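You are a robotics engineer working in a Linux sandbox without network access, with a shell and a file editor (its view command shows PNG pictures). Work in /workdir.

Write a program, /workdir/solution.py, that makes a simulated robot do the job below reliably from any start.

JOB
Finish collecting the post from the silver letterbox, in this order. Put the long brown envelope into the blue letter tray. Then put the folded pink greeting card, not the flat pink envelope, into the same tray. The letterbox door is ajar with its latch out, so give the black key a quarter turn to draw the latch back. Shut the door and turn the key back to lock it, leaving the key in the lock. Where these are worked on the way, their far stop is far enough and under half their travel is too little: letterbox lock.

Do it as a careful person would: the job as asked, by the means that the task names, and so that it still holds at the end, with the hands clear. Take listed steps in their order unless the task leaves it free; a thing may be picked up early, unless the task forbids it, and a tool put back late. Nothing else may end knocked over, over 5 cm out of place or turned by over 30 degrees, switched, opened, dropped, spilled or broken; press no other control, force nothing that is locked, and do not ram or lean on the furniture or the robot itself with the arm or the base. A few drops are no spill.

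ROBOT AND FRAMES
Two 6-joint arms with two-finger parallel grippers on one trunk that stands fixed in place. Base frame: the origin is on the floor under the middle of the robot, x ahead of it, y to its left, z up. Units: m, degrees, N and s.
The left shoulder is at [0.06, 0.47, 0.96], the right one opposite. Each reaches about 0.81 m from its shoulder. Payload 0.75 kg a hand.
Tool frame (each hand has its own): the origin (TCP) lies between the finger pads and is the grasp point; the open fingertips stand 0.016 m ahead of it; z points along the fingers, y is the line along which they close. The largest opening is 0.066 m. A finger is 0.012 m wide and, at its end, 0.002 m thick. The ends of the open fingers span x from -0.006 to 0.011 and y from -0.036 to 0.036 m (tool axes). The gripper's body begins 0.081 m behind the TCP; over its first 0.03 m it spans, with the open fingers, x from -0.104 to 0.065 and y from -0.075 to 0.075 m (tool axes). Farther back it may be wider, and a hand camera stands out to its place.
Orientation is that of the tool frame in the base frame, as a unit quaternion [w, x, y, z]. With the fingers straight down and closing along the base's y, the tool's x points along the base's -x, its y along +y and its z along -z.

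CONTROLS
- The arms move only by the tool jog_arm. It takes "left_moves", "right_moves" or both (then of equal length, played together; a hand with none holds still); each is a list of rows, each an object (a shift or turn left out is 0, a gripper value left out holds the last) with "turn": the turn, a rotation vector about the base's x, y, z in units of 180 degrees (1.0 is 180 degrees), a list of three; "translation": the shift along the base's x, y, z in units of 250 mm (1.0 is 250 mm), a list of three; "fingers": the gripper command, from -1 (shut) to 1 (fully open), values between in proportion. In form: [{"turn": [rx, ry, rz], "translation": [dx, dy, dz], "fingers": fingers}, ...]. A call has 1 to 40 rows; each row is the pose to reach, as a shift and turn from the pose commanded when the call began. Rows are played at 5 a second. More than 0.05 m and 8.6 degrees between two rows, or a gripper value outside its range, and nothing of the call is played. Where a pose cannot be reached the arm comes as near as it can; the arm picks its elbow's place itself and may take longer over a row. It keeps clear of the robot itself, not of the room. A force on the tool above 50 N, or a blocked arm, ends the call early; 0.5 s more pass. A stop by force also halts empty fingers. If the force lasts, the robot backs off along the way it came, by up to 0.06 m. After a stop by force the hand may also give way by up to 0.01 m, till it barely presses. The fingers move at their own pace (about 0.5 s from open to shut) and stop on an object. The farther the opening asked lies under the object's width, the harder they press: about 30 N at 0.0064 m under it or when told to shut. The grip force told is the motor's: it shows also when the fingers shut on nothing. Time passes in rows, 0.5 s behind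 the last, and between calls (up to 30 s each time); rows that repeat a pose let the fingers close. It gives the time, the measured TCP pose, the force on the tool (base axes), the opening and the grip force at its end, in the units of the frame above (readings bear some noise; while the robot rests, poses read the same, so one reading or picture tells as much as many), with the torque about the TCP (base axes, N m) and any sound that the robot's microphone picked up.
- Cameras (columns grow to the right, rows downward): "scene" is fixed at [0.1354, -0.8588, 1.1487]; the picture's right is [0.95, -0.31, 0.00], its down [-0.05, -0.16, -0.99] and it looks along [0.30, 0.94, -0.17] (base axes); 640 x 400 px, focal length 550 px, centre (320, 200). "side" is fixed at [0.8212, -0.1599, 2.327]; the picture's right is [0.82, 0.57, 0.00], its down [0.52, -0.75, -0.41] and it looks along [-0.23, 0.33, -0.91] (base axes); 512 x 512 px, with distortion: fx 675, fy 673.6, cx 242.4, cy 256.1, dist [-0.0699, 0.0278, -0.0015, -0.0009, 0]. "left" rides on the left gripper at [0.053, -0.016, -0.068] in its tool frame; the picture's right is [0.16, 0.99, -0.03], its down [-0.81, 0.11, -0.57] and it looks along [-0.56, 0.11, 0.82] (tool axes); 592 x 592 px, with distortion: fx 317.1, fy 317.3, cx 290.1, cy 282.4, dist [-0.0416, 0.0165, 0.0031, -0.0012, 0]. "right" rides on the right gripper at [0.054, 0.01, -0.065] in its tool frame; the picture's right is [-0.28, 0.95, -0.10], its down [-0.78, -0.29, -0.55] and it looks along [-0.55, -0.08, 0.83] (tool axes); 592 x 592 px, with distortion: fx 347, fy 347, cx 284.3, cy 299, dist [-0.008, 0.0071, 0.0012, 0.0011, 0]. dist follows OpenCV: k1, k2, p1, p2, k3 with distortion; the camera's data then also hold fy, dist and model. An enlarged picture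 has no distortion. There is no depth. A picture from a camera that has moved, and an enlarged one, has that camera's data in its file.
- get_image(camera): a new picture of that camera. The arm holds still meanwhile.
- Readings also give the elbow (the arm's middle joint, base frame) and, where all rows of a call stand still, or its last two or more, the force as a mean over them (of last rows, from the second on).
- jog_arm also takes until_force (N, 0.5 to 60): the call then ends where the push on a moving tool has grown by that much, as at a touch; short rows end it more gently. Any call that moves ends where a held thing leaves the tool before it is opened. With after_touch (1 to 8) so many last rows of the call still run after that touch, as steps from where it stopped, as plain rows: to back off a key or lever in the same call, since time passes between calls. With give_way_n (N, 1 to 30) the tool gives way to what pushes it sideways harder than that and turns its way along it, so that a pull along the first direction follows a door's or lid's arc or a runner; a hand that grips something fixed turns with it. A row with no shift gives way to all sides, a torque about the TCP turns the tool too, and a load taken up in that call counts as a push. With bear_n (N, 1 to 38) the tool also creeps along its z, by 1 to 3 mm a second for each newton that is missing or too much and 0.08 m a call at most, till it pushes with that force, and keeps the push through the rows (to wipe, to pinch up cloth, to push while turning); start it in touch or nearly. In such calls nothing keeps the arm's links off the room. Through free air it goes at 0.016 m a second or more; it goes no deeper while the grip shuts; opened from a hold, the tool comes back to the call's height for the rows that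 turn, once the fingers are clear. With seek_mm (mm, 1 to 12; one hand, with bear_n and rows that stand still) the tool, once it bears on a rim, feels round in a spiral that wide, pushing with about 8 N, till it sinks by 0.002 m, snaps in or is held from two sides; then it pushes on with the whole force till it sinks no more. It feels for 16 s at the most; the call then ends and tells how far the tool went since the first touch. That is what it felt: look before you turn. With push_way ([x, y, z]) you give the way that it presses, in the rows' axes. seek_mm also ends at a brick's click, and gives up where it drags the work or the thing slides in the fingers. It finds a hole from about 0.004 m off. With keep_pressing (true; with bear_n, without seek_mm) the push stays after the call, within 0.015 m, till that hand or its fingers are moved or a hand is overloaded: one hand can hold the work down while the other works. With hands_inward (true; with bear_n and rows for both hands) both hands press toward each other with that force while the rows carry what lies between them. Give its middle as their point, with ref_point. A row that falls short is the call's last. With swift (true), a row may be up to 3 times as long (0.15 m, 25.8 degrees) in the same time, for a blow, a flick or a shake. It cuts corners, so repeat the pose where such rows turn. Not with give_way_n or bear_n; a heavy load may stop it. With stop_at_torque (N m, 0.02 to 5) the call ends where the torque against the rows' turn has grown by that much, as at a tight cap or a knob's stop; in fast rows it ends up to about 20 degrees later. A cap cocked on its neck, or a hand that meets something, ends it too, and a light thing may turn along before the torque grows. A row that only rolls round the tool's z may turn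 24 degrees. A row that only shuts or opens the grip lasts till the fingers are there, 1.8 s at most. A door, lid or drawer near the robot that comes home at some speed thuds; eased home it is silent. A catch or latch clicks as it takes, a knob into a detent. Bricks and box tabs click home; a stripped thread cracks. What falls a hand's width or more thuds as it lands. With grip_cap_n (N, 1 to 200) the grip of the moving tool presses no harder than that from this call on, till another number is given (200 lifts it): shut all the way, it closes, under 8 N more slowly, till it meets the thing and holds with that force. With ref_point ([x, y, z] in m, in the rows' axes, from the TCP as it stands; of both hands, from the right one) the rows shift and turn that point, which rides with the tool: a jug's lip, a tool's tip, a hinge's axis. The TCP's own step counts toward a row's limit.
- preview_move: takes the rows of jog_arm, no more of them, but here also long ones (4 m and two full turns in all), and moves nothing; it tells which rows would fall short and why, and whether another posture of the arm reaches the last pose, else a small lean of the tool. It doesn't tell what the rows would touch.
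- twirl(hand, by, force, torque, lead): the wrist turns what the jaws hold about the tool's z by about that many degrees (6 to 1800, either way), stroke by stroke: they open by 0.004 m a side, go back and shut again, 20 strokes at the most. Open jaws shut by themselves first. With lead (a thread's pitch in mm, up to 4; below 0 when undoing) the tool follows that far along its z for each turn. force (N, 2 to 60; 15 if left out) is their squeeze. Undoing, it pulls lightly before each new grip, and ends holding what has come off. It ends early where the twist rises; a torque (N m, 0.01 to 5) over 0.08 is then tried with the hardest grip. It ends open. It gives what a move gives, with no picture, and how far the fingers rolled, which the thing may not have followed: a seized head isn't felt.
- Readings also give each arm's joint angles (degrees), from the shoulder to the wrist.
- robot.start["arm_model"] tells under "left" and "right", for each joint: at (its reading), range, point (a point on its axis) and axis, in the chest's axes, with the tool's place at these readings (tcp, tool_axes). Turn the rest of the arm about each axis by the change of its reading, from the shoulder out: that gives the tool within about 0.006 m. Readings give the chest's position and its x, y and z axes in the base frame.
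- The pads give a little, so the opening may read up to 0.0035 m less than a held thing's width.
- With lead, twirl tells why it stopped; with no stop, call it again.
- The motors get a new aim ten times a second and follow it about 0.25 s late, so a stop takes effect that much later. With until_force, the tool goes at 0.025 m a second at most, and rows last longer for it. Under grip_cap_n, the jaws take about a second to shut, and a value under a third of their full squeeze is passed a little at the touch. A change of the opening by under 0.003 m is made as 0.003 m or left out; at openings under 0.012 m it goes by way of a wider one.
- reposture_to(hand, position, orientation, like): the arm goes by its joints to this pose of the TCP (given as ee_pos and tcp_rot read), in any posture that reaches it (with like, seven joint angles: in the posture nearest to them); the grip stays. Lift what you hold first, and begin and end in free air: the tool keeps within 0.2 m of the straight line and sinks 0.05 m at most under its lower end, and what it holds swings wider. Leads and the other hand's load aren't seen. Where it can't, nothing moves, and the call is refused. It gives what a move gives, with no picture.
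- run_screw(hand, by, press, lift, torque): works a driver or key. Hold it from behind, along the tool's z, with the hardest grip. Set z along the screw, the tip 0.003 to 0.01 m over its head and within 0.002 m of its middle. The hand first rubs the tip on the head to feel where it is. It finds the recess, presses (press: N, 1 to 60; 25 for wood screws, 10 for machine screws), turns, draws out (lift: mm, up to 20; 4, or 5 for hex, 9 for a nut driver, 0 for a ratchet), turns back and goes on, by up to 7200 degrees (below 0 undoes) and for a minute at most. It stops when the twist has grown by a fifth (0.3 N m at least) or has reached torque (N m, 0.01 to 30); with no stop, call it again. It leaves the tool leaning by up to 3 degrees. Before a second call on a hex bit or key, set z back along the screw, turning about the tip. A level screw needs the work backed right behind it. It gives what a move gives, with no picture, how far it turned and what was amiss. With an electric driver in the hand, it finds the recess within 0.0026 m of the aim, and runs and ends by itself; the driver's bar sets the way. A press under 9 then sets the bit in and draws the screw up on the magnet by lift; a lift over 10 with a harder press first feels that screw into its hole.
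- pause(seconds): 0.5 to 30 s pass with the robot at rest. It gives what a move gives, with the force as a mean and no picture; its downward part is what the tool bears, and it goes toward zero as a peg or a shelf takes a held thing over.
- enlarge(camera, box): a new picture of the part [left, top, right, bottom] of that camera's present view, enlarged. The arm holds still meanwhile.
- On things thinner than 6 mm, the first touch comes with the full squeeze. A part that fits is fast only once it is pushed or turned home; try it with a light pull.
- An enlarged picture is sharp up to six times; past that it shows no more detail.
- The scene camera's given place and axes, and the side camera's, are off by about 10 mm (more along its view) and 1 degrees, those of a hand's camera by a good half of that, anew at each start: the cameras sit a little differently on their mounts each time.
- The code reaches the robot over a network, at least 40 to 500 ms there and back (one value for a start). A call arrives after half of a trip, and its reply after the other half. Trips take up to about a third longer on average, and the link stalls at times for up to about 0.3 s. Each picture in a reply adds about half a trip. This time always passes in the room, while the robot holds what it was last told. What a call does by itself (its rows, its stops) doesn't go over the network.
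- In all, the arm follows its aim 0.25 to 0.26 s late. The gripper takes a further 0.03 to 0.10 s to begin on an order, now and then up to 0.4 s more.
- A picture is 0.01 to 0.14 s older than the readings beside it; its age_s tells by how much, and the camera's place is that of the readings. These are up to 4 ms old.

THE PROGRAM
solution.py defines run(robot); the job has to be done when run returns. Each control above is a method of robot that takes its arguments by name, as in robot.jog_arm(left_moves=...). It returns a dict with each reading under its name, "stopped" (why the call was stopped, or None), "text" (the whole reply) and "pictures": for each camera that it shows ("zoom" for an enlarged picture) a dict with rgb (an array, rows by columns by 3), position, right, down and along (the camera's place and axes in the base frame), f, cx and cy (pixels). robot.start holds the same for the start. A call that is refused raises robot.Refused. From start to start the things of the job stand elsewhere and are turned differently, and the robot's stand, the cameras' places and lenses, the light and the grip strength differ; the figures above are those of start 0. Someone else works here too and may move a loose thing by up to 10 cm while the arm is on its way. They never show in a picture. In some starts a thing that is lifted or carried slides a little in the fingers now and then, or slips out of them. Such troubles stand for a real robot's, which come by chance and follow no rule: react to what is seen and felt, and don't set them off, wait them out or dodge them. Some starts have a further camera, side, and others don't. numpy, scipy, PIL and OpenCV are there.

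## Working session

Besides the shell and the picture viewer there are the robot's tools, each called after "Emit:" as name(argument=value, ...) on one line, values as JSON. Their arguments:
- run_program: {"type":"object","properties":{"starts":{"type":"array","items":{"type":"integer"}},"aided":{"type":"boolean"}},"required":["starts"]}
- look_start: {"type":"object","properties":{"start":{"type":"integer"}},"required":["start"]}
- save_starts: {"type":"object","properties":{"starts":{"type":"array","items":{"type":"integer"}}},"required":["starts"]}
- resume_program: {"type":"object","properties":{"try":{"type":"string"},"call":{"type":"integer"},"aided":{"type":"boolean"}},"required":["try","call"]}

Start 0 reads:
t: 0.0
left_ee_pos: [0.278, 0.3127, 1.1769]
left_tcp_rot: [-0.003, 0.001, 1.0, 0.002]
left_contact_force: [1.3, -0.1, -0.1]
left_wrist_torque: [0.03, 0.0, -0.04]
left_grip_width: 0.066
left_grip_force: 0.1
left_joint angles: [35.7, -12.8, 0.0, 81.1, 0.1, 112.2, 35.7]
left_elbow: [0.053, 0.475, 1.2661]
right_ee_pos: [0.3957, -0.4692, 1.0362]
right_tcp_rot: [-0.005, 0.001, 1.0, 0.001]
right_contact_force: [0.0, -1.1, -0.2]
right_wrist_torque: [0.06, 0.03, 0.01]
right_grip_width: 0.066
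right_grip_force: 0.1
right_joint angles: [0.0, -3.9, 0.0, 99.1, 0.1, 85.4, 0.1]
right_elbow: [0.0993, -0.47, 1.2628]
chest position: [0.0001, -0.0, 0.9601]
chest axes: [[1.0, 0.0, 0.0], [0.0, 1.0, 0.0], [0.0, 0.0, 1.0]]
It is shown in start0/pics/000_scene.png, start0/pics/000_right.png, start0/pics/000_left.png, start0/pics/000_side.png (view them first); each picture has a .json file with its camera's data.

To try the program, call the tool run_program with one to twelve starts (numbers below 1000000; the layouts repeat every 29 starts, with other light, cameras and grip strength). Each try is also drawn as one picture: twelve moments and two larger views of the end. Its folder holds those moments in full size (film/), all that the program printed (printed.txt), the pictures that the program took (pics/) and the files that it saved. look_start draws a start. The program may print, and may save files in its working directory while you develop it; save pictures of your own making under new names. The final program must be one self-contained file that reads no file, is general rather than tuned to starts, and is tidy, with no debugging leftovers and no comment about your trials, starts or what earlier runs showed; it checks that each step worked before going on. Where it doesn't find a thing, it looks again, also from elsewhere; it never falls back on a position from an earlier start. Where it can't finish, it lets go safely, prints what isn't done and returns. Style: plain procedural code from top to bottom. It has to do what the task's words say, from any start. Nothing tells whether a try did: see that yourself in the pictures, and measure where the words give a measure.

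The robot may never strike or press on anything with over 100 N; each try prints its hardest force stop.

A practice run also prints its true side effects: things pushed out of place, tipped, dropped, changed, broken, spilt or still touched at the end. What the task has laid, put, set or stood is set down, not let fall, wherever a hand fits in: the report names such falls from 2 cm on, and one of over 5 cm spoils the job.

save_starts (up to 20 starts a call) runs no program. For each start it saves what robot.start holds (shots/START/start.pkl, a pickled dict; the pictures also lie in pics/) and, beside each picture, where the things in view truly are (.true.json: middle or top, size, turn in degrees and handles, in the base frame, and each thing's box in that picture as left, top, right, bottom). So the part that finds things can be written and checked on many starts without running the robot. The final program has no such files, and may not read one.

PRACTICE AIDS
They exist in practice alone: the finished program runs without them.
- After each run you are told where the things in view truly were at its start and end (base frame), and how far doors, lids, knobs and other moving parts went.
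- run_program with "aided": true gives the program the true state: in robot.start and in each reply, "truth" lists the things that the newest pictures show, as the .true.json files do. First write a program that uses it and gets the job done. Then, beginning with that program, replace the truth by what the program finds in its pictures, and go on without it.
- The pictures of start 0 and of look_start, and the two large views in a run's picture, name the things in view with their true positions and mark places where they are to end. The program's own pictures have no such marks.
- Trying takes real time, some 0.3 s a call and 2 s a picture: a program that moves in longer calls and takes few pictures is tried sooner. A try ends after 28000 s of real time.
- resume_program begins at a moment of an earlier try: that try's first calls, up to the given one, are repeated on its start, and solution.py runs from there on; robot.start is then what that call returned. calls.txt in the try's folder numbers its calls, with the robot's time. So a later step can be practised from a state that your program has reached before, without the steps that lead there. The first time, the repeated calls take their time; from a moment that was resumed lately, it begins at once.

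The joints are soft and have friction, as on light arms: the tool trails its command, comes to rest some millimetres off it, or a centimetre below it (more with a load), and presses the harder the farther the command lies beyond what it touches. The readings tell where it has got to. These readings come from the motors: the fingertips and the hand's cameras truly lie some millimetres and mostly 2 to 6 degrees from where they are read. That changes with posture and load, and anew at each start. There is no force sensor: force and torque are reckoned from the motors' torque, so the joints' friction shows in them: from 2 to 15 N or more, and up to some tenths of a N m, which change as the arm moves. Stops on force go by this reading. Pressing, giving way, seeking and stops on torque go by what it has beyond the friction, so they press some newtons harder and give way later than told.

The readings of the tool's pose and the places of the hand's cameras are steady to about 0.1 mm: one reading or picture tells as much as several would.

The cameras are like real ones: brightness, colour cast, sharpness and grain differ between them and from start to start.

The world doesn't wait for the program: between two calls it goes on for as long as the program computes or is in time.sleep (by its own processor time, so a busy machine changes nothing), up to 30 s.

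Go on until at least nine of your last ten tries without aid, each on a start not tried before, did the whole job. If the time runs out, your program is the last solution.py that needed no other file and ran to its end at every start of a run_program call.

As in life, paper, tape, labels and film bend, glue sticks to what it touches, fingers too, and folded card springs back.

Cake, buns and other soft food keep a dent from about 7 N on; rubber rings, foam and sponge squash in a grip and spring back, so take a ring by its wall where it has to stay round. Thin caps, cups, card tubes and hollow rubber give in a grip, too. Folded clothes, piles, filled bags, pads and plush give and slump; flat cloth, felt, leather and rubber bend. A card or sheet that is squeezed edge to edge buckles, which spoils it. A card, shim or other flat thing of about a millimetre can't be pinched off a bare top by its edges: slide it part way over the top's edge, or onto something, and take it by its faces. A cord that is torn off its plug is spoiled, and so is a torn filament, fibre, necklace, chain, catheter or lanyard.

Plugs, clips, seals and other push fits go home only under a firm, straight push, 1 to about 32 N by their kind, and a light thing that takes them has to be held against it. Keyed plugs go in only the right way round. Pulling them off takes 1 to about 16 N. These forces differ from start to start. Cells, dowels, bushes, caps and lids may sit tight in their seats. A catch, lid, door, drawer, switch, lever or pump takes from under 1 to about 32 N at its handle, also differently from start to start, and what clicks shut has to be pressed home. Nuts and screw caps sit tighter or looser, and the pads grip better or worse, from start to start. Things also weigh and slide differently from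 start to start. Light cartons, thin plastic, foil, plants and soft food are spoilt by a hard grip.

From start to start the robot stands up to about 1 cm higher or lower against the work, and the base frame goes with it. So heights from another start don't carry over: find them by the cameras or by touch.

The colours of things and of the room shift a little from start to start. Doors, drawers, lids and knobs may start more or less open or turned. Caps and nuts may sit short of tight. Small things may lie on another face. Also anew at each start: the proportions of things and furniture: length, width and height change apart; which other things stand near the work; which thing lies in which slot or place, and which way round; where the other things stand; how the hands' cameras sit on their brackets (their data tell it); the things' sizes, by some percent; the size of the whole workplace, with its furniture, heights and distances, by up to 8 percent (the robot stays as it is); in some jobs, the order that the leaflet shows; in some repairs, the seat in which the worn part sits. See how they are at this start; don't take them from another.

```bash
cd /workdir && ls -laR . | head -50 && for f in start0/pics/*.json; do echo $f; cat $f; echo; done; nproc; free -g; python3 -V; pip list 2>/dev/null
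```

```text
.:
total 16
drwxr-xr-x  4 agent agent 4096 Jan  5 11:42 .
drwxr-xr-x 22 root  root  4096 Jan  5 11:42 ..
drwxr-xr-x  2 agent agent 4096 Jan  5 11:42 pics
drwxr-xr-x  3 agent agent 4096 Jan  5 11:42 start0

./pics:
total 8
drwxr-xr-x 2 agent agent 4096 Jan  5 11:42 .
drwxr-xr-x 4 agent agent 4096 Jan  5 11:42 ..

./start0:
total 12
drwxr-xr-x 3 agent agent 4096 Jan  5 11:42 .
drwxr-xr-x 4 agent agent 4096 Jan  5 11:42 ..
drwxr-xr-x 2 agent agent 4096 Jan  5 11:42 pics

./start0/pics:
total 1564
drwxr-xr-x 2 agent agent   4096 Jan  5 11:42 .
drwxr-xr-x 3 agent agent   4096 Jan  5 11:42 ..
-rw-r--r-- 1 agent agent    276 Jan  1  1970 000_left.json
-rw-r--r-- 1 agent agent 405137 Jan  1  1970 000_left.png
-rw-r--r-- 1 agent agent    275 Jan  1  1970 000_right.json
-rw-r--r-- 1 agent agent 485278 Jan  1  1970 000_right.png
-rw-r--r-- 1 agent agent    198 Jan  1  1970 000_scene.json
-rw-r--r-- 1 agent agent 359455 Jan  1  1970 000_scene.png
-rw-r--r-- 1 agent agent    277 Jan  1  1970 000_side.json
-rw-r--r-- 1 agent agent 321772 Jan  1  1970 000_side.png
start0/pics/000_left.json
{"position": [0.2261, 0.2955, 1.2457], "right": [-0.1574, 0.987, 0.0325], "down": [0.8143, 0.1112, 0.5696], "along": [0.5586, 0.1162, -0.8212], "f": 317.1, "cx": 290.1, "cy": 282.4, "fy": 317.3, "dist": [-0.0416, 0.0165, 0.0031, -0.0012, 0], "model": "radial", "age_s": 0.016}
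start0/pics/000_right.json
{"position": [0.3432, -0.4581, 1.1017], "right": [0.284, 0.954, 0.0961], "down": [0.7884, -0.2894, 0.5429], "along": [0.5457, -0.0785, -0.8343], "f": 347.0, "cx": 284.3, "cy": 299.0, "fy": 347.0, "dist": [-0.008, 0.0071, 0.0012, 0.0011, 0], "model": "radial", "age_s": 0.019}
start0/pics/000_scene.json
{"position": [0.1354, -0.8588, 1.1487], "right": [0.9523, -0.3053, 0.0], "down": [-0.0516, -0.1609, -0.9856], "along": [0.3009, 0.9386, -0.169], "f": 549.5, "cx": 320.0, "cy": 200.0, "age_s": 0.019}
start0/pics/000_side.json
{"position": [0.8212, -0.1599, 2.327], "right": [0.8213, 0.5705, 0.0], "down": [0.5213, -0.7505, -0.4061], "along": [-0.2317, 0.3335, -0.9138], "f": 675.0, "cx": 242.4, "cy": 256.1, "fy": 673.6, "dist": [-0.0699, 0.0278, -0.0015, -0.0009, 0], "model": "radial", "age_s": 0.039}
2
               total        used        free      shared  buff/cache   available
Mem:               3           0           3           0           0           3
Swap:              0           0           0
Python 3.13.15
```

View /workdir/start0/pics/000_scene.png

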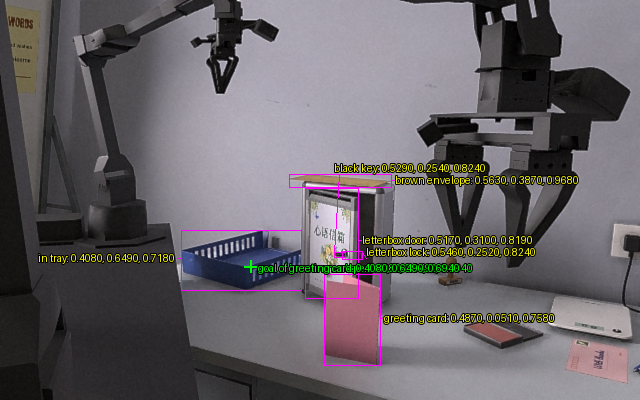

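View /workdir/start0/pics/000_right.png

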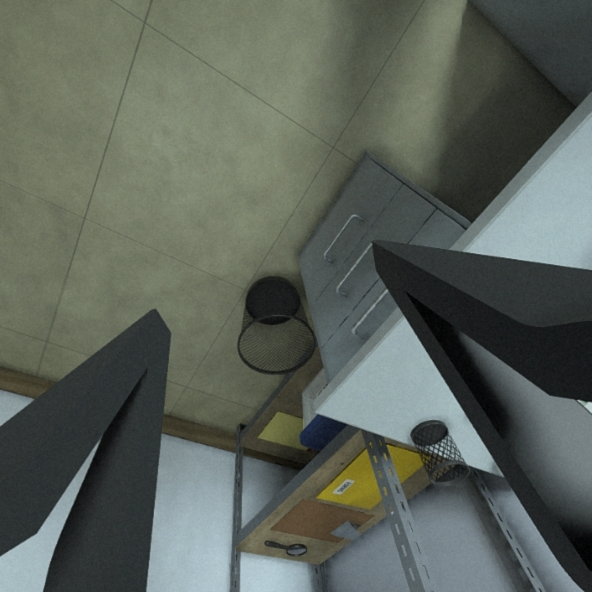

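View /workdir/start0/pics/000_left.png

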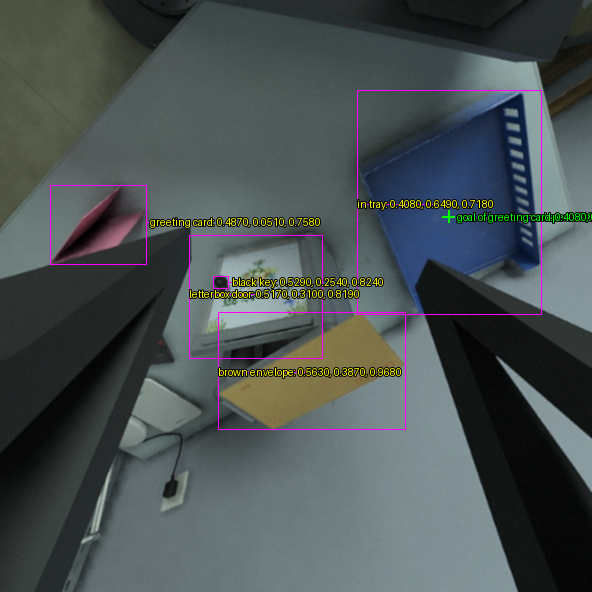

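View /workdir/start0/pics/000_side.png

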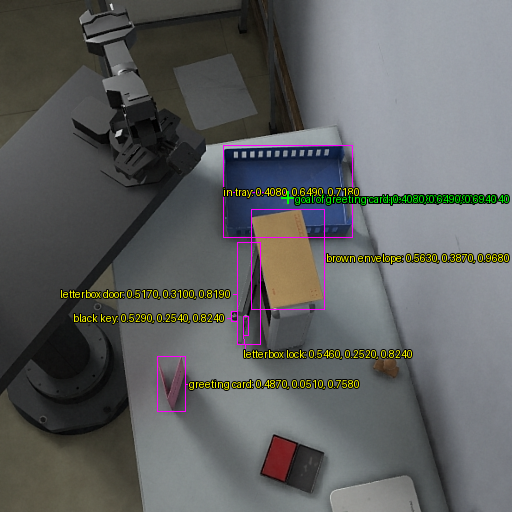

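Emit:
save_starts(starts=[0,1,2,3,4,5,6,7,8,9,10,11,12,13,14,15,16,17,18,19])

```text
shots/0: start.pkl, pics/000_scene.true.json, pics/000_right.true.json, pics/000_left.true.json, pics/000_side.true.json
shots/1: start.pkl, pics/000_scene.true.json, pics/000_right.true.json, pics/000_left.true.json, pics/000_side.true.json
shots/2: start.pkl, pics/000_scene.true.json, pics/000_right.true.json, pics/000_left.true.json, pics/000_side.true.json
shots/3: start.pkl, pics/000_scene.true.json, pics/000_right.true.json, pics/000_left.true.json, pics/000_side.true.json
shots/4: start.pkl, pics/000_scene.true.json, pics/000_right.true.json, pics/000_left.true.json, pics/000_side.true.json
shots/5: start.pkl, pics/000_scene.true.json, pics/000_right.true.json, pics/000_left.true.json, pics/000_side.true.json
shots/6: start.pkl, pics/000_scene.true.json, pics/000_right.true.json, pics/000_left.true.json, pics/000_side.true.json
shots/7: start.pkl, pics/000_scene.true.json, pics/000_right.true.json, pics/000_left.true.json, pics/000_side.true.json
shots/8: start.pkl, pics/000_scene.true.json, pics/000_right.true.json, pics/000_left.true.json, pics/000_side.true.json
shots/9: start.pkl, pics/000_scene.true.json, pics/000_right.true.json, pics/000_left.true.json, pics/000_side.true.json
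shots/10: start.pkl, pics/000_scene.true.json, pics/000_right.true.json, pics/000_left.true.json, pics/000_side.true.json
shots/11: start.pkl, pics/000_scene.true.json, pics/000_right.true.json, pics/000_left.true.json, pics/000_side.true.json
shots/12: start.pkl, pics/000_scene.true.json, pics/000_right.true.json, pics/000_left.true.json, pics/000_side.true.json
shots/13: start.pkl, pics/000_scene.true.json, pics/000_right.true.json, pics/000_left.true.json, pics/000_side.true.json
shots/14: start.pkl, pics/000_scene.true.json, pics/000_right.true.json, pics/000_left.true.json, pics/000_side.true.json
shots/15: start.pkl, pics/000_scene.true.json, pics/000_right.true.json, pics/000_left.true.json, pics/000_side.true.json
shots/16: start.pkl, pics/000_scene.true.json, pics/000_right.true.json, pics/000_left.true.json, pics/000_side.true.json
shots/17: start.pkl, pics/000_scene.true.json, pics/000_right.true.json, pics/000_left.true.json, pics/000_side.true.json
shots/18: start.pkl, pics/000_scene.true.json, pics/000_right.true.json, pics/000_left.true.json, pics/000_side.true.json
shots/19: start.pkl, pics/000_scene.true.json, pics/000_right.true.json, pics/000_left.true.json, pics/000_side.true.json
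```

Emit:
save_starts(starts=[20,21,22,23,24,25,26,27,28,29,30,31,32,33,34,35,36,37,38,39])

```text
shots/20: start.pkl, pics/000_scene.true.json, pics/000_right.true.json, pics/000_left.true.json, pics/000_side.true.json
shots/21: start.pkl, pics/000_scene.true.json, pics/000_right.true.json, pics/000_left.true.json, pics/000_side.true.json
shots/22: start.pkl, pics/000_scene.true.json, pics/000_right.true.json, pics/000_left.true.json, pics/000_side.true.json
shots/23: start.pkl, pics/000_scene.true.json, pics/000_right.true.json, pics/000_left.true.json, pics/000_side.true.json
shots/24: start.pkl, pics/000_scene.true.json, pics/000_right.true.json, pics/000_left.true.json, pics/000_side.true.json
shots/25: start.pkl, pics/000_scene.true.json, pics/000_right.true.json, pics/000_left.true.json, pics/000_side.true.json
shots/26: start.pkl, pics/000_scene.true.json, pics/000_right.true.json, pics/000_left.true.json, pics/000_side.true.json
shots/27: start.pkl, pics/000_scene.true.json, pics/000_right.true.json, pics/000_left.true.json, pics/000_side.true.json
shots/28: start.pkl, pics/000_scene.true.json, pics/000_right.true.json, pics/000_left.true.json, pics/000_side.true.json
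shots/29: start.pkl, pics/000_scene.true.json, pics/000_right.true.json, pics/000_left.true.json, pics/000_side.true.json
shots/30: start.pkl, pics/000_scene.true.json, pics/000_right.true.json, pics/000_left.true.json, pics/000_side.true.json
shots/31: start.pkl, pics/000_scene.true.json, pics/000_right.true.json, pics/000_left.true.json, pics/000_side.true.json
shots/32: start.pkl, pics/000_scene.true.json, pics/000_right.true.json, pics/000_left.true.json, pics/000_side.true.json
shots/33: start.pkl, pics/000_scene.true.json, pics/000_right.true.json, pics/000_left.true.json, pics/000_side.true.json
shots/34: start.pkl, pics/000_scene.true.json, pics/000_right.true.json, pics/000_left.true.json, pics/000_side.true.json
shots/35: start.pkl, pics/000_scene.true.json, pics/000_right.true.json, pics/000_left.true.json, pics/000_side.true.json
shots/36: start.pkl, pics/000_scene.true.json, pics/000_right.true.json, pics/000_left.true.json, pics/000_side.true.json
shots/37: start.pkl, pics/000_scene.true.json, pics/000_right.true.json, pics/000_left.true.json, pics/000_side.true.json
shots/38: start.pkl, pics/000_scene.true.json, pics/000_right.true.json, pics/000_left.true.json, pics/000_side.true.json
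shots/39: start.pkl, pics/000_scene.true.json, pics/000_right.true.json, pics/000_left.true.json, pics/000_side.true.json
```

```bash
cd /workdir && ls shots/0/pics; for f in shots/0/pics/*.true.json; do echo $f; cat $f; echo; done; python3 -c "
import pickle,pprint
d=pickle.load(open('shots/0/start.pkl','rb'))
for k,v in d.items():
    if k=='pictures':
        for c,p in v.items(): print(c,{a:(b.shape if a=='rgb' else b) for a,b in p.items()})
    else: print(k,v)
import numpy,scipy,cv2,PIL; print(numpy.__version__,scipy.__version__,cv2.__version__)
"; python3 -c "import matplotlib" ; python3 -c "import sklearn"; python3 -c "import torch"; which gcc
```

```text
000_left.json
000_left.png
000_left.true.json
000_right.json
000_right.png
000_right.true.json
000_scene.json
000_scene.png
000_scene.true.json
000_side.json
000_side.png
000_side.true.json
shots/0/pics/000_left.true.json
{"time_s": 0.0, "things": [{"name": "brown envelope", "centre": [0.563, 0.387, 0.968], "size": [0.221, 0.115, 0.001], "yaw": -44.0, "tilt": 0, "foot_top_z": [0.967, 0.968], "box": [218, 312, 405, 429]}, {"name": "in tray", "centre": [0.408, 0.649, 0.718], "size": [0.245, 0.331, 0.062], "yaw": 127.0, "tilt": 0, "foot_top_z": [0.687, 0.749], "box": [357, 90, 541, 314]}, {"name": "greeting card", "centre": [0.487, 0.051, 0.758], "size": [0.101, 0.054, 0.142], "yaw": 110.0, "tilt": 1, "foot_top_z": [0.687, 0.829], "handles": [[0.494, 0.052, 0.821]], "box": [50, 185, 146, 264]}, {"name": "letterbox lock", "centre": [0.546, 0.252, 0.824], "moves": "turns", "axis": [0.93, 0.35, 0.0], "pivot": [0.531, 0.255, 0.824], "now": 0.0, "shut_open": [0.0, 90.0]}, {"name": "letterbox door", "centre": [0.517, 0.31, 0.819], "handles": [[0.521, 0.251, 0.824]], "moves": "turns", "axis": [0.0, 0.0, -1.0], "pivot":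 [0.488, 0.387, 0.704], "now": 25.0, "shut_open": [0.0, 112.0], "box": [189, 235, 322, 358]}, {"name": "black key", "centre": [0.529, 0.254, 0.824], "size": [0.039, 0.022, 0.005], "yaw": 21.0, "tilt": 2, "foot_top_z": [0.82, 0.827], "box": [213, 276, 228, 288]}]}
shots/0/pics/000_right.true.json
{"time_s": 0.0, "things": [{"name": "brown envelope", "centre": [0.563, 0.387, 0.968], "size": [0.221, 0.115, 0.001], "yaw": -44.0, "tilt": 0, "foot_top_z": [0.967, 0.968]}, {"name": "in tray", "centre": [0.408, 0.649, 0.718], "size": [0.245, 0.331, 0.062], "yaw": 127.0, "tilt": 0, "foot_top_z": [0.687, 0.749]}, {"name": "greeting card", "centre": [0.487, 0.051, 0.758], "size": [0.101, 0.054, 0.142], "yaw": 110.0, "tilt": 1, "foot_top_z": [0.687, 0.829], "handles": [[0.494, 0.052, 0.821]]}, {"name": "letterbox lock", "centre": [0.546, 0.252, 0.824], "moves": "turns", "axis": [0.93, 0.35, 0.0], "pivot": [0.531, 0.255, 0.824], "now": 0.0, "shut_open": [0.0, 90.0]}, {"name": "letterbox door", "centre": [0.517, 0.31, 0.819], "handles": [[0.521, 0.251, 0.824]], "moves": "turns", "axis": [0.0, 0.0, -1.0], "pivot": [0.488, 0.387, 0.704], "now": 25.0, "shut_open": [0.0, 112.0]}, {"name": "black key", "centre": [0.529, 0.254, 0.824], "size": [0.039, 0.022, 0.005], "yaw": 21.0, "tilt": 2, "foot_top_z": [0.82, 0.827]}]}
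shots/0/pics/000_scene.true.json
{"time_s": 0.0, "things": [{"name": "brown envelope", "centre": [0.563, 0.387, 0.968], "size": [0.221, 0.115, 0.001], "yaw": -44.0, "tilt": 0, "foot_top_z": [0.967, 0.968], "box": [289, 174, 391, 187]}, {"name": "in tray", "centre": [0.408, 0.649, 0.718], "size": [0.245, 0.331, 0.062], "yaw": 127.0, "tilt": 0, "foot_top_z": [0.687, 0.749], "box": [181, 230, 301, 290]}, {"name": "greeting card", "centre": [0.487, 0.051, 0.758], "size": [0.101, 0.054, 0.142], "yaw": 110.0, "tilt": 1, "foot_top_z": [0.687, 0.829], "handles": [[0.494, 0.052, 0.821]], "box": [324, 274, 380, 365]}, {"name": "letterbox lock", "centre": [0.546, 0.252, 0.824], "moves": "turns", "axis": [0.93, 0.35, 0.0], "pivot": [0.531, 0.255, 0.824], "now": 0.0, "shut_open": [0.0, 90.0], "box": [342, 251, 362, 259]}, {"name": "letterbox door", "centre": [0.517, 0.31, 0.819], "handles": [[0.521, 0.251, 0.824]], "moves": "turns", "axis": [0.0, 0.0, -1.0], "pivot": [0.488, 0.387, 0.704], "now": 25.0, "shut_open": [0.0, 112.0], "box": [305, 188, 358, 298]}, {"name": "black key", "centre": [0.529, 0.254, 0.824], "size": [0.039, 0.022, 0.005], "yaw": 21.0, "tilt": 2, "foot_top_z": [0.82, 0.827], "box": [334, 252, 345, 257]}]}
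shots/0/pics/000_side.true.json
{"time_s": 0.0, "things": [{"name": "brown envelope", "centre": [0.563, 0.387, 0.968], "size": [0.221, 0.115, 0.001], "yaw": -44.0, "tilt": 0, "foot_top_z": [0.967, 0.968], "box": [251, 209, 324, 309]}, {"name": "in tray", "centre": [0.408, 0.649, 0.718], "size": [0.245, 0.331, 0.062], "yaw": 127.0, "tilt": 0, "foot_top_z": [0.687, 0.749], "box": [223, 145, 352, 237]}, {"name": "greeting card", "centre": [0.487, 0.051, 0.758], "size": [0.101, 0.054, 0.142], "yaw": 110.0, "tilt": 1, "foot_top_z": [0.687, 0.829], "handles": [[0.494, 0.052, 0.821]], "box": [157, 356, 185, 411]}, {"name": "letterbox lock", "centre": [0.546, 0.252, 0.824], "moves": "turns", "axis": [0.93, 0.35, 0.0], "pivot": [0.531, 0.255, 0.824], "now": 0.0, "shut_open": [0.0, 90.0], "box": [243, 316, 248, 335]}, {"name": "letterbox door", "centre": [0.517, 0.31, 0.819], "handles": [[0.521, 0.251, 0.824]], "moves": "turns", "axis": [0.0, 0.0, -1.0], "pivot": [0.488, 0.387, 0.704], "now": 25.0, "shut_open": [0.0, 112.0], "box": [237, 242, 260, 344]}, {"name": "black key", "centre": [0.529, 0.254, 0.824], "size": [0.039, 0.022, 0.005], "yaw": 21.0, "tilt": 2, "foot_top_z": [0.82, 0.827], "box": [231, 311, 237, 321]}]}
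stopped None
text t: 0.0
left_ee_pos: [0.278, 0.3127, 1.1769]
left_tcp_rot: [-0.003, 0.001, 1.0, 0.002]
left_contact_force: [1.3, -0.1, -0.1]
left_wrist_torque: [0.03, 0.0, -0.04]
left_grip_width: 0.066
left_grip_force: 0.1
left_joint angles: [35.7, -12.8, 0.0, 81.1, 0.1, 112.2, 35.7]
left_elbow: [0.053, 0.475, 1.2661]
right_ee_pos: [0.3957, -0.4692, 1.0362]
right_tcp_rot: [-0.005, 0.001, 1.0, 0.001]
right_contact_force: [0.0, -1.1, -0.2]
right_wrist_torque: [0.06, 0.03, 0.01]
right_grip_width: 0.066
right_grip_force: 0.1
right_joint angles: [0.0, -3.9, 0.0, 99.1, 0.1, 85.4, 0.1]
right_elbow: [0.0993, -0.47, 1.2628]
chest position: [0.0001, -0.0, 0.9601]
chest axes: [[1.0, 0.0, 0.0], [0.0, 1.0, 0.0], [0.0, 0.0, 1.0]]
t 0.0
left_ee_pos [0.278, 0.3127, 1.1769]
left_tcp_rot [-0.003, 0.001, 1.0, 0.002]
left_contact_force [1.3, -0.1, -0.1]
left_wrist_torque [0.03, 0.0, -0.04]
left_grip_width 0.066
left_grip_force 0.1
left_joint angles [35.7, -12.8, 0.0, 81.1, 0.1, 112.2, 35.7]
left_elbow [0.053, 0.475, 1.2661]
right_ee_pos [0.3957, -0.4692, 1.0362]
right_tcp_rot [-0.005, 0.001, 1.0, 0.001]
right_contact_force [0.0, -1.1, -0.2]
right_wrist_torque [0.06, 0.03, 0.01]
right_grip_width 0.066
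right_grip_force 0.1
right_joint angles [0.0, -3.9, 0.0, 99.1, 0.1, 85.4, 0.1]
right_elbow [0.0993, -0.47, 1.2628]
chest position [0.0001, -0.0, 0.9601]
chest axes [[1.0, 0.0, 0.0], [0.0, 1.0, 0.0], [0.0, 0.0, 1.0]]
scene {'position': array([ 0.1354, -0.8588,  1.1487]), 'right': array([ 0.9523, -0.3053,  0.    ]), 'down': array([-0.0516, -0.1609, -0.9856]), 'along': array([ 0.3009,  0.9386, -0.169 ]), 'f': 549.5, 'cx': 320.0, 'cy': 200.0, 'age_s': 0.019, 'rgb': (400, 640, 3)}
right {'position': array([ 0.3432, -0.4581,  1.1017]), 'right': array([0.284 , 0.954 , 0.0961]), 'down': array([ 0.7884, -0.2894,  0.5429]), 'along': array([ 0.5457, -0.0785, -0.8343]), 'f': 347.0, 'cx': 284.3, 'cy': 299.0, 'fy': 347.0, 'dist': array([-0.008 ,  0.0071,  0.0012,  0.0011,  0.    ]), 'model': 'radial', 'age_s': 0.019, 'rgb': (592, 592, 3)}
left {'position': array([0.2261, 0.2955, 1.2457]), 'right': array([-0.1574,  0.987 ,  0.0325]), 'down': array([0.8143, 0.1112, 0.5696]), 'along': array([ 0.5586,  0.1162, -0.8212]), 'f': 317.1, 'cx': 290.1, 'cy': 282.4, 'fy': 317.3, 'dist': array([-0.0416,  0.0165,  0.0031, -0.0012,  0.    ]), 'model': 'radial', 'age_s': 0.016, 'rgb': (592, 592, 3)}
side {'position': array([ 0.8212, -0.1599,  2.327 ]), 'right': array([0.8213, 0.5705, 0.    ]), 'down': array([ 0.5213, -0.7505, -0.4061]), 'along': array([-0.2317,  0.3335, -0.9138]), 'f': 675.0, 'cx': 242.4, 'cy': 256.1, 'fy': 673.6, 'dist': array([-0.0699,  0.0278, -0.0015, -0.0009,  0.    ]), 'model': 'radial', 'age_s': 0.039, 'rgb': (512, 512, 3)}
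arm_model {'left': {'at': [35.74, -12.77, 0.0, 81.09, 0.09, 112.2, 35.68], 'range': [[-175.0, 175.0], [-104.0, 70.0], [0.0, 0.0], [2.0, 178.0], [-175.0, 175.0], [-105.0, 126.0], [-175.0, 175.0]], 'point': [[0.06, 0.47, -0.0481], [0.06, 0.47, 0.0], [0.06, 0.47, 0.0], [0.0533, 0.4748, 0.3057], [0.2042, 0.3662, 0.3796], [0.2796, 0.312, 0.4166], [0.2787, 0.3124, 0.3118]], 'axis': [[0.0, 0.0, -1.0], [0.5842, 0.8116, 0.0], [0.0, 0.0, 0.0], [0.5842, 0.8116, 0.0], [-0.7542, 0.5428, -0.3694], [0.5847, 0.8113, -0.0015], [0.0083, -0.0041, 1.0]], 'slides': [False, False, False, False, False, False, False], 'tcp': [0.278, 0.3128, 0.2168], 'tool_axes': [[-1.0, 0.001, 0.0075], [0.001, 1.0, 0.004], [-0.0075, 0.0041, -1.0]]}, 'right': {'at': [0.05, -3.9, 0.0, 99.15, 0.09, 85.36, 0.13], 'range': [[-175.0, 175.0], [-104.0, 70.0], [0.0, 0.0], [2.0, 178.0], [-175.0, 175.0], [-105.0, 126.0], [-175.0, 175.0]], 'point': [[0.06, -0.47, -0.048], [0.06, -0.47, 0.0], [0.06, -0.47, 0.0], [0.099, -0.47, 0.3034], [0.2982, -0.4698, 0.2851], [0.3978, -0.4697, 0.2759], [0.3966, -0.4696, 0.1712]], 'axis': [[0.0, 0.0, 1.0], [-0.0009, 1.0, 0.0], [0.0, 0.0, 0.0], [-0.0009, 1.0, 0.0], [0.9958, 0.0009, -0.0914], [-0.0007, 1.0, 0.0015], [-0.0106, 0.0015, -0.9999]], 'slides': [False, False, False, False, False, False, False], 'tcp': [0.3957, -0.4694, 0.0762], 'tool_axes': [[-0.9999, 0.0023, 0.0098], [0.0023, 1.0, 0.0015], [-0.0098, 0.0015, -1.0]]}}
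2.3.5 1.16.1 4.12.0Traceback (most recent call last):
  File "<string>", line 1, in <module>
    import matplotlib
ModuleNotFoundError: No module named 'matplotlib'
Traceback (most recent call last):
  File "<string>", line 1, in <module>
    import sklearn
ModuleNotFoundError: No module named 'sklearn'
Traceback (most recent call last):
  File "<string>", line 1, in <module>
    import torch
ModuleNotFoundError: No module named 'torch'
which: no gcc in (/usr/local/sbin:/usr/local/bin:/usr/sbin:/usr/bin:/sbin:/bin)
```

```bash
cd /workdir && mkdir -p dev tmp && cat > dev/mont.py <<'E'
import cv2,sys,numpy as np
def mont(ims,cols,out,w=None,labels=None):
    t=[]
    for i,im in enumerate(ims):
        if isinstance(im,str): im=cv2.imread(im)
        if w: im=cv2.resize(im,(w,int(im.shape[0]*w/im.shape[1])),interpolation=cv2.INTER_AREA if w<im.shape[1] else cv2.INTER_CUBIC)
        im=im.copy()
        if labels is not None: cv2.putText(im,str(labels[i]),(4,18),0,0.6,(0,255,255),2)
        t.append(im)
    H=max(a.shape[0] for a in t);W=max(a.shape[1] for a in t)
    rows=(len(t)+cols-1)//cols
    o=np.zeros((rows*H,cols*W,3),np.uint8)
    for i,a in enumerate(t): o[i//cols*H:i//cols*H+a.shape[0],i%cols*W:i%cols*W+a.shape[1]]=a
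    cv2.imwrite(out,o)
if __name__=='__main__':
    mont(sys.argv[4:],int(sys.argv[2]),sys.argv[1],int(sys.argv[3]),[s.split('/')[-1][:-4] for s in sys.argv[4:]])
E
python3 -c "
import sys; sys.path.insert(0,'dev')
from mont import mont
for k,r in enumerate([range(0,15),range(15,30)]):
    mont([f'shots/{i}/pics/000_scene.png' for i in r],3,f'tmp/scene{k}.png',600,list(r))
"
```

```text
(no output)
```

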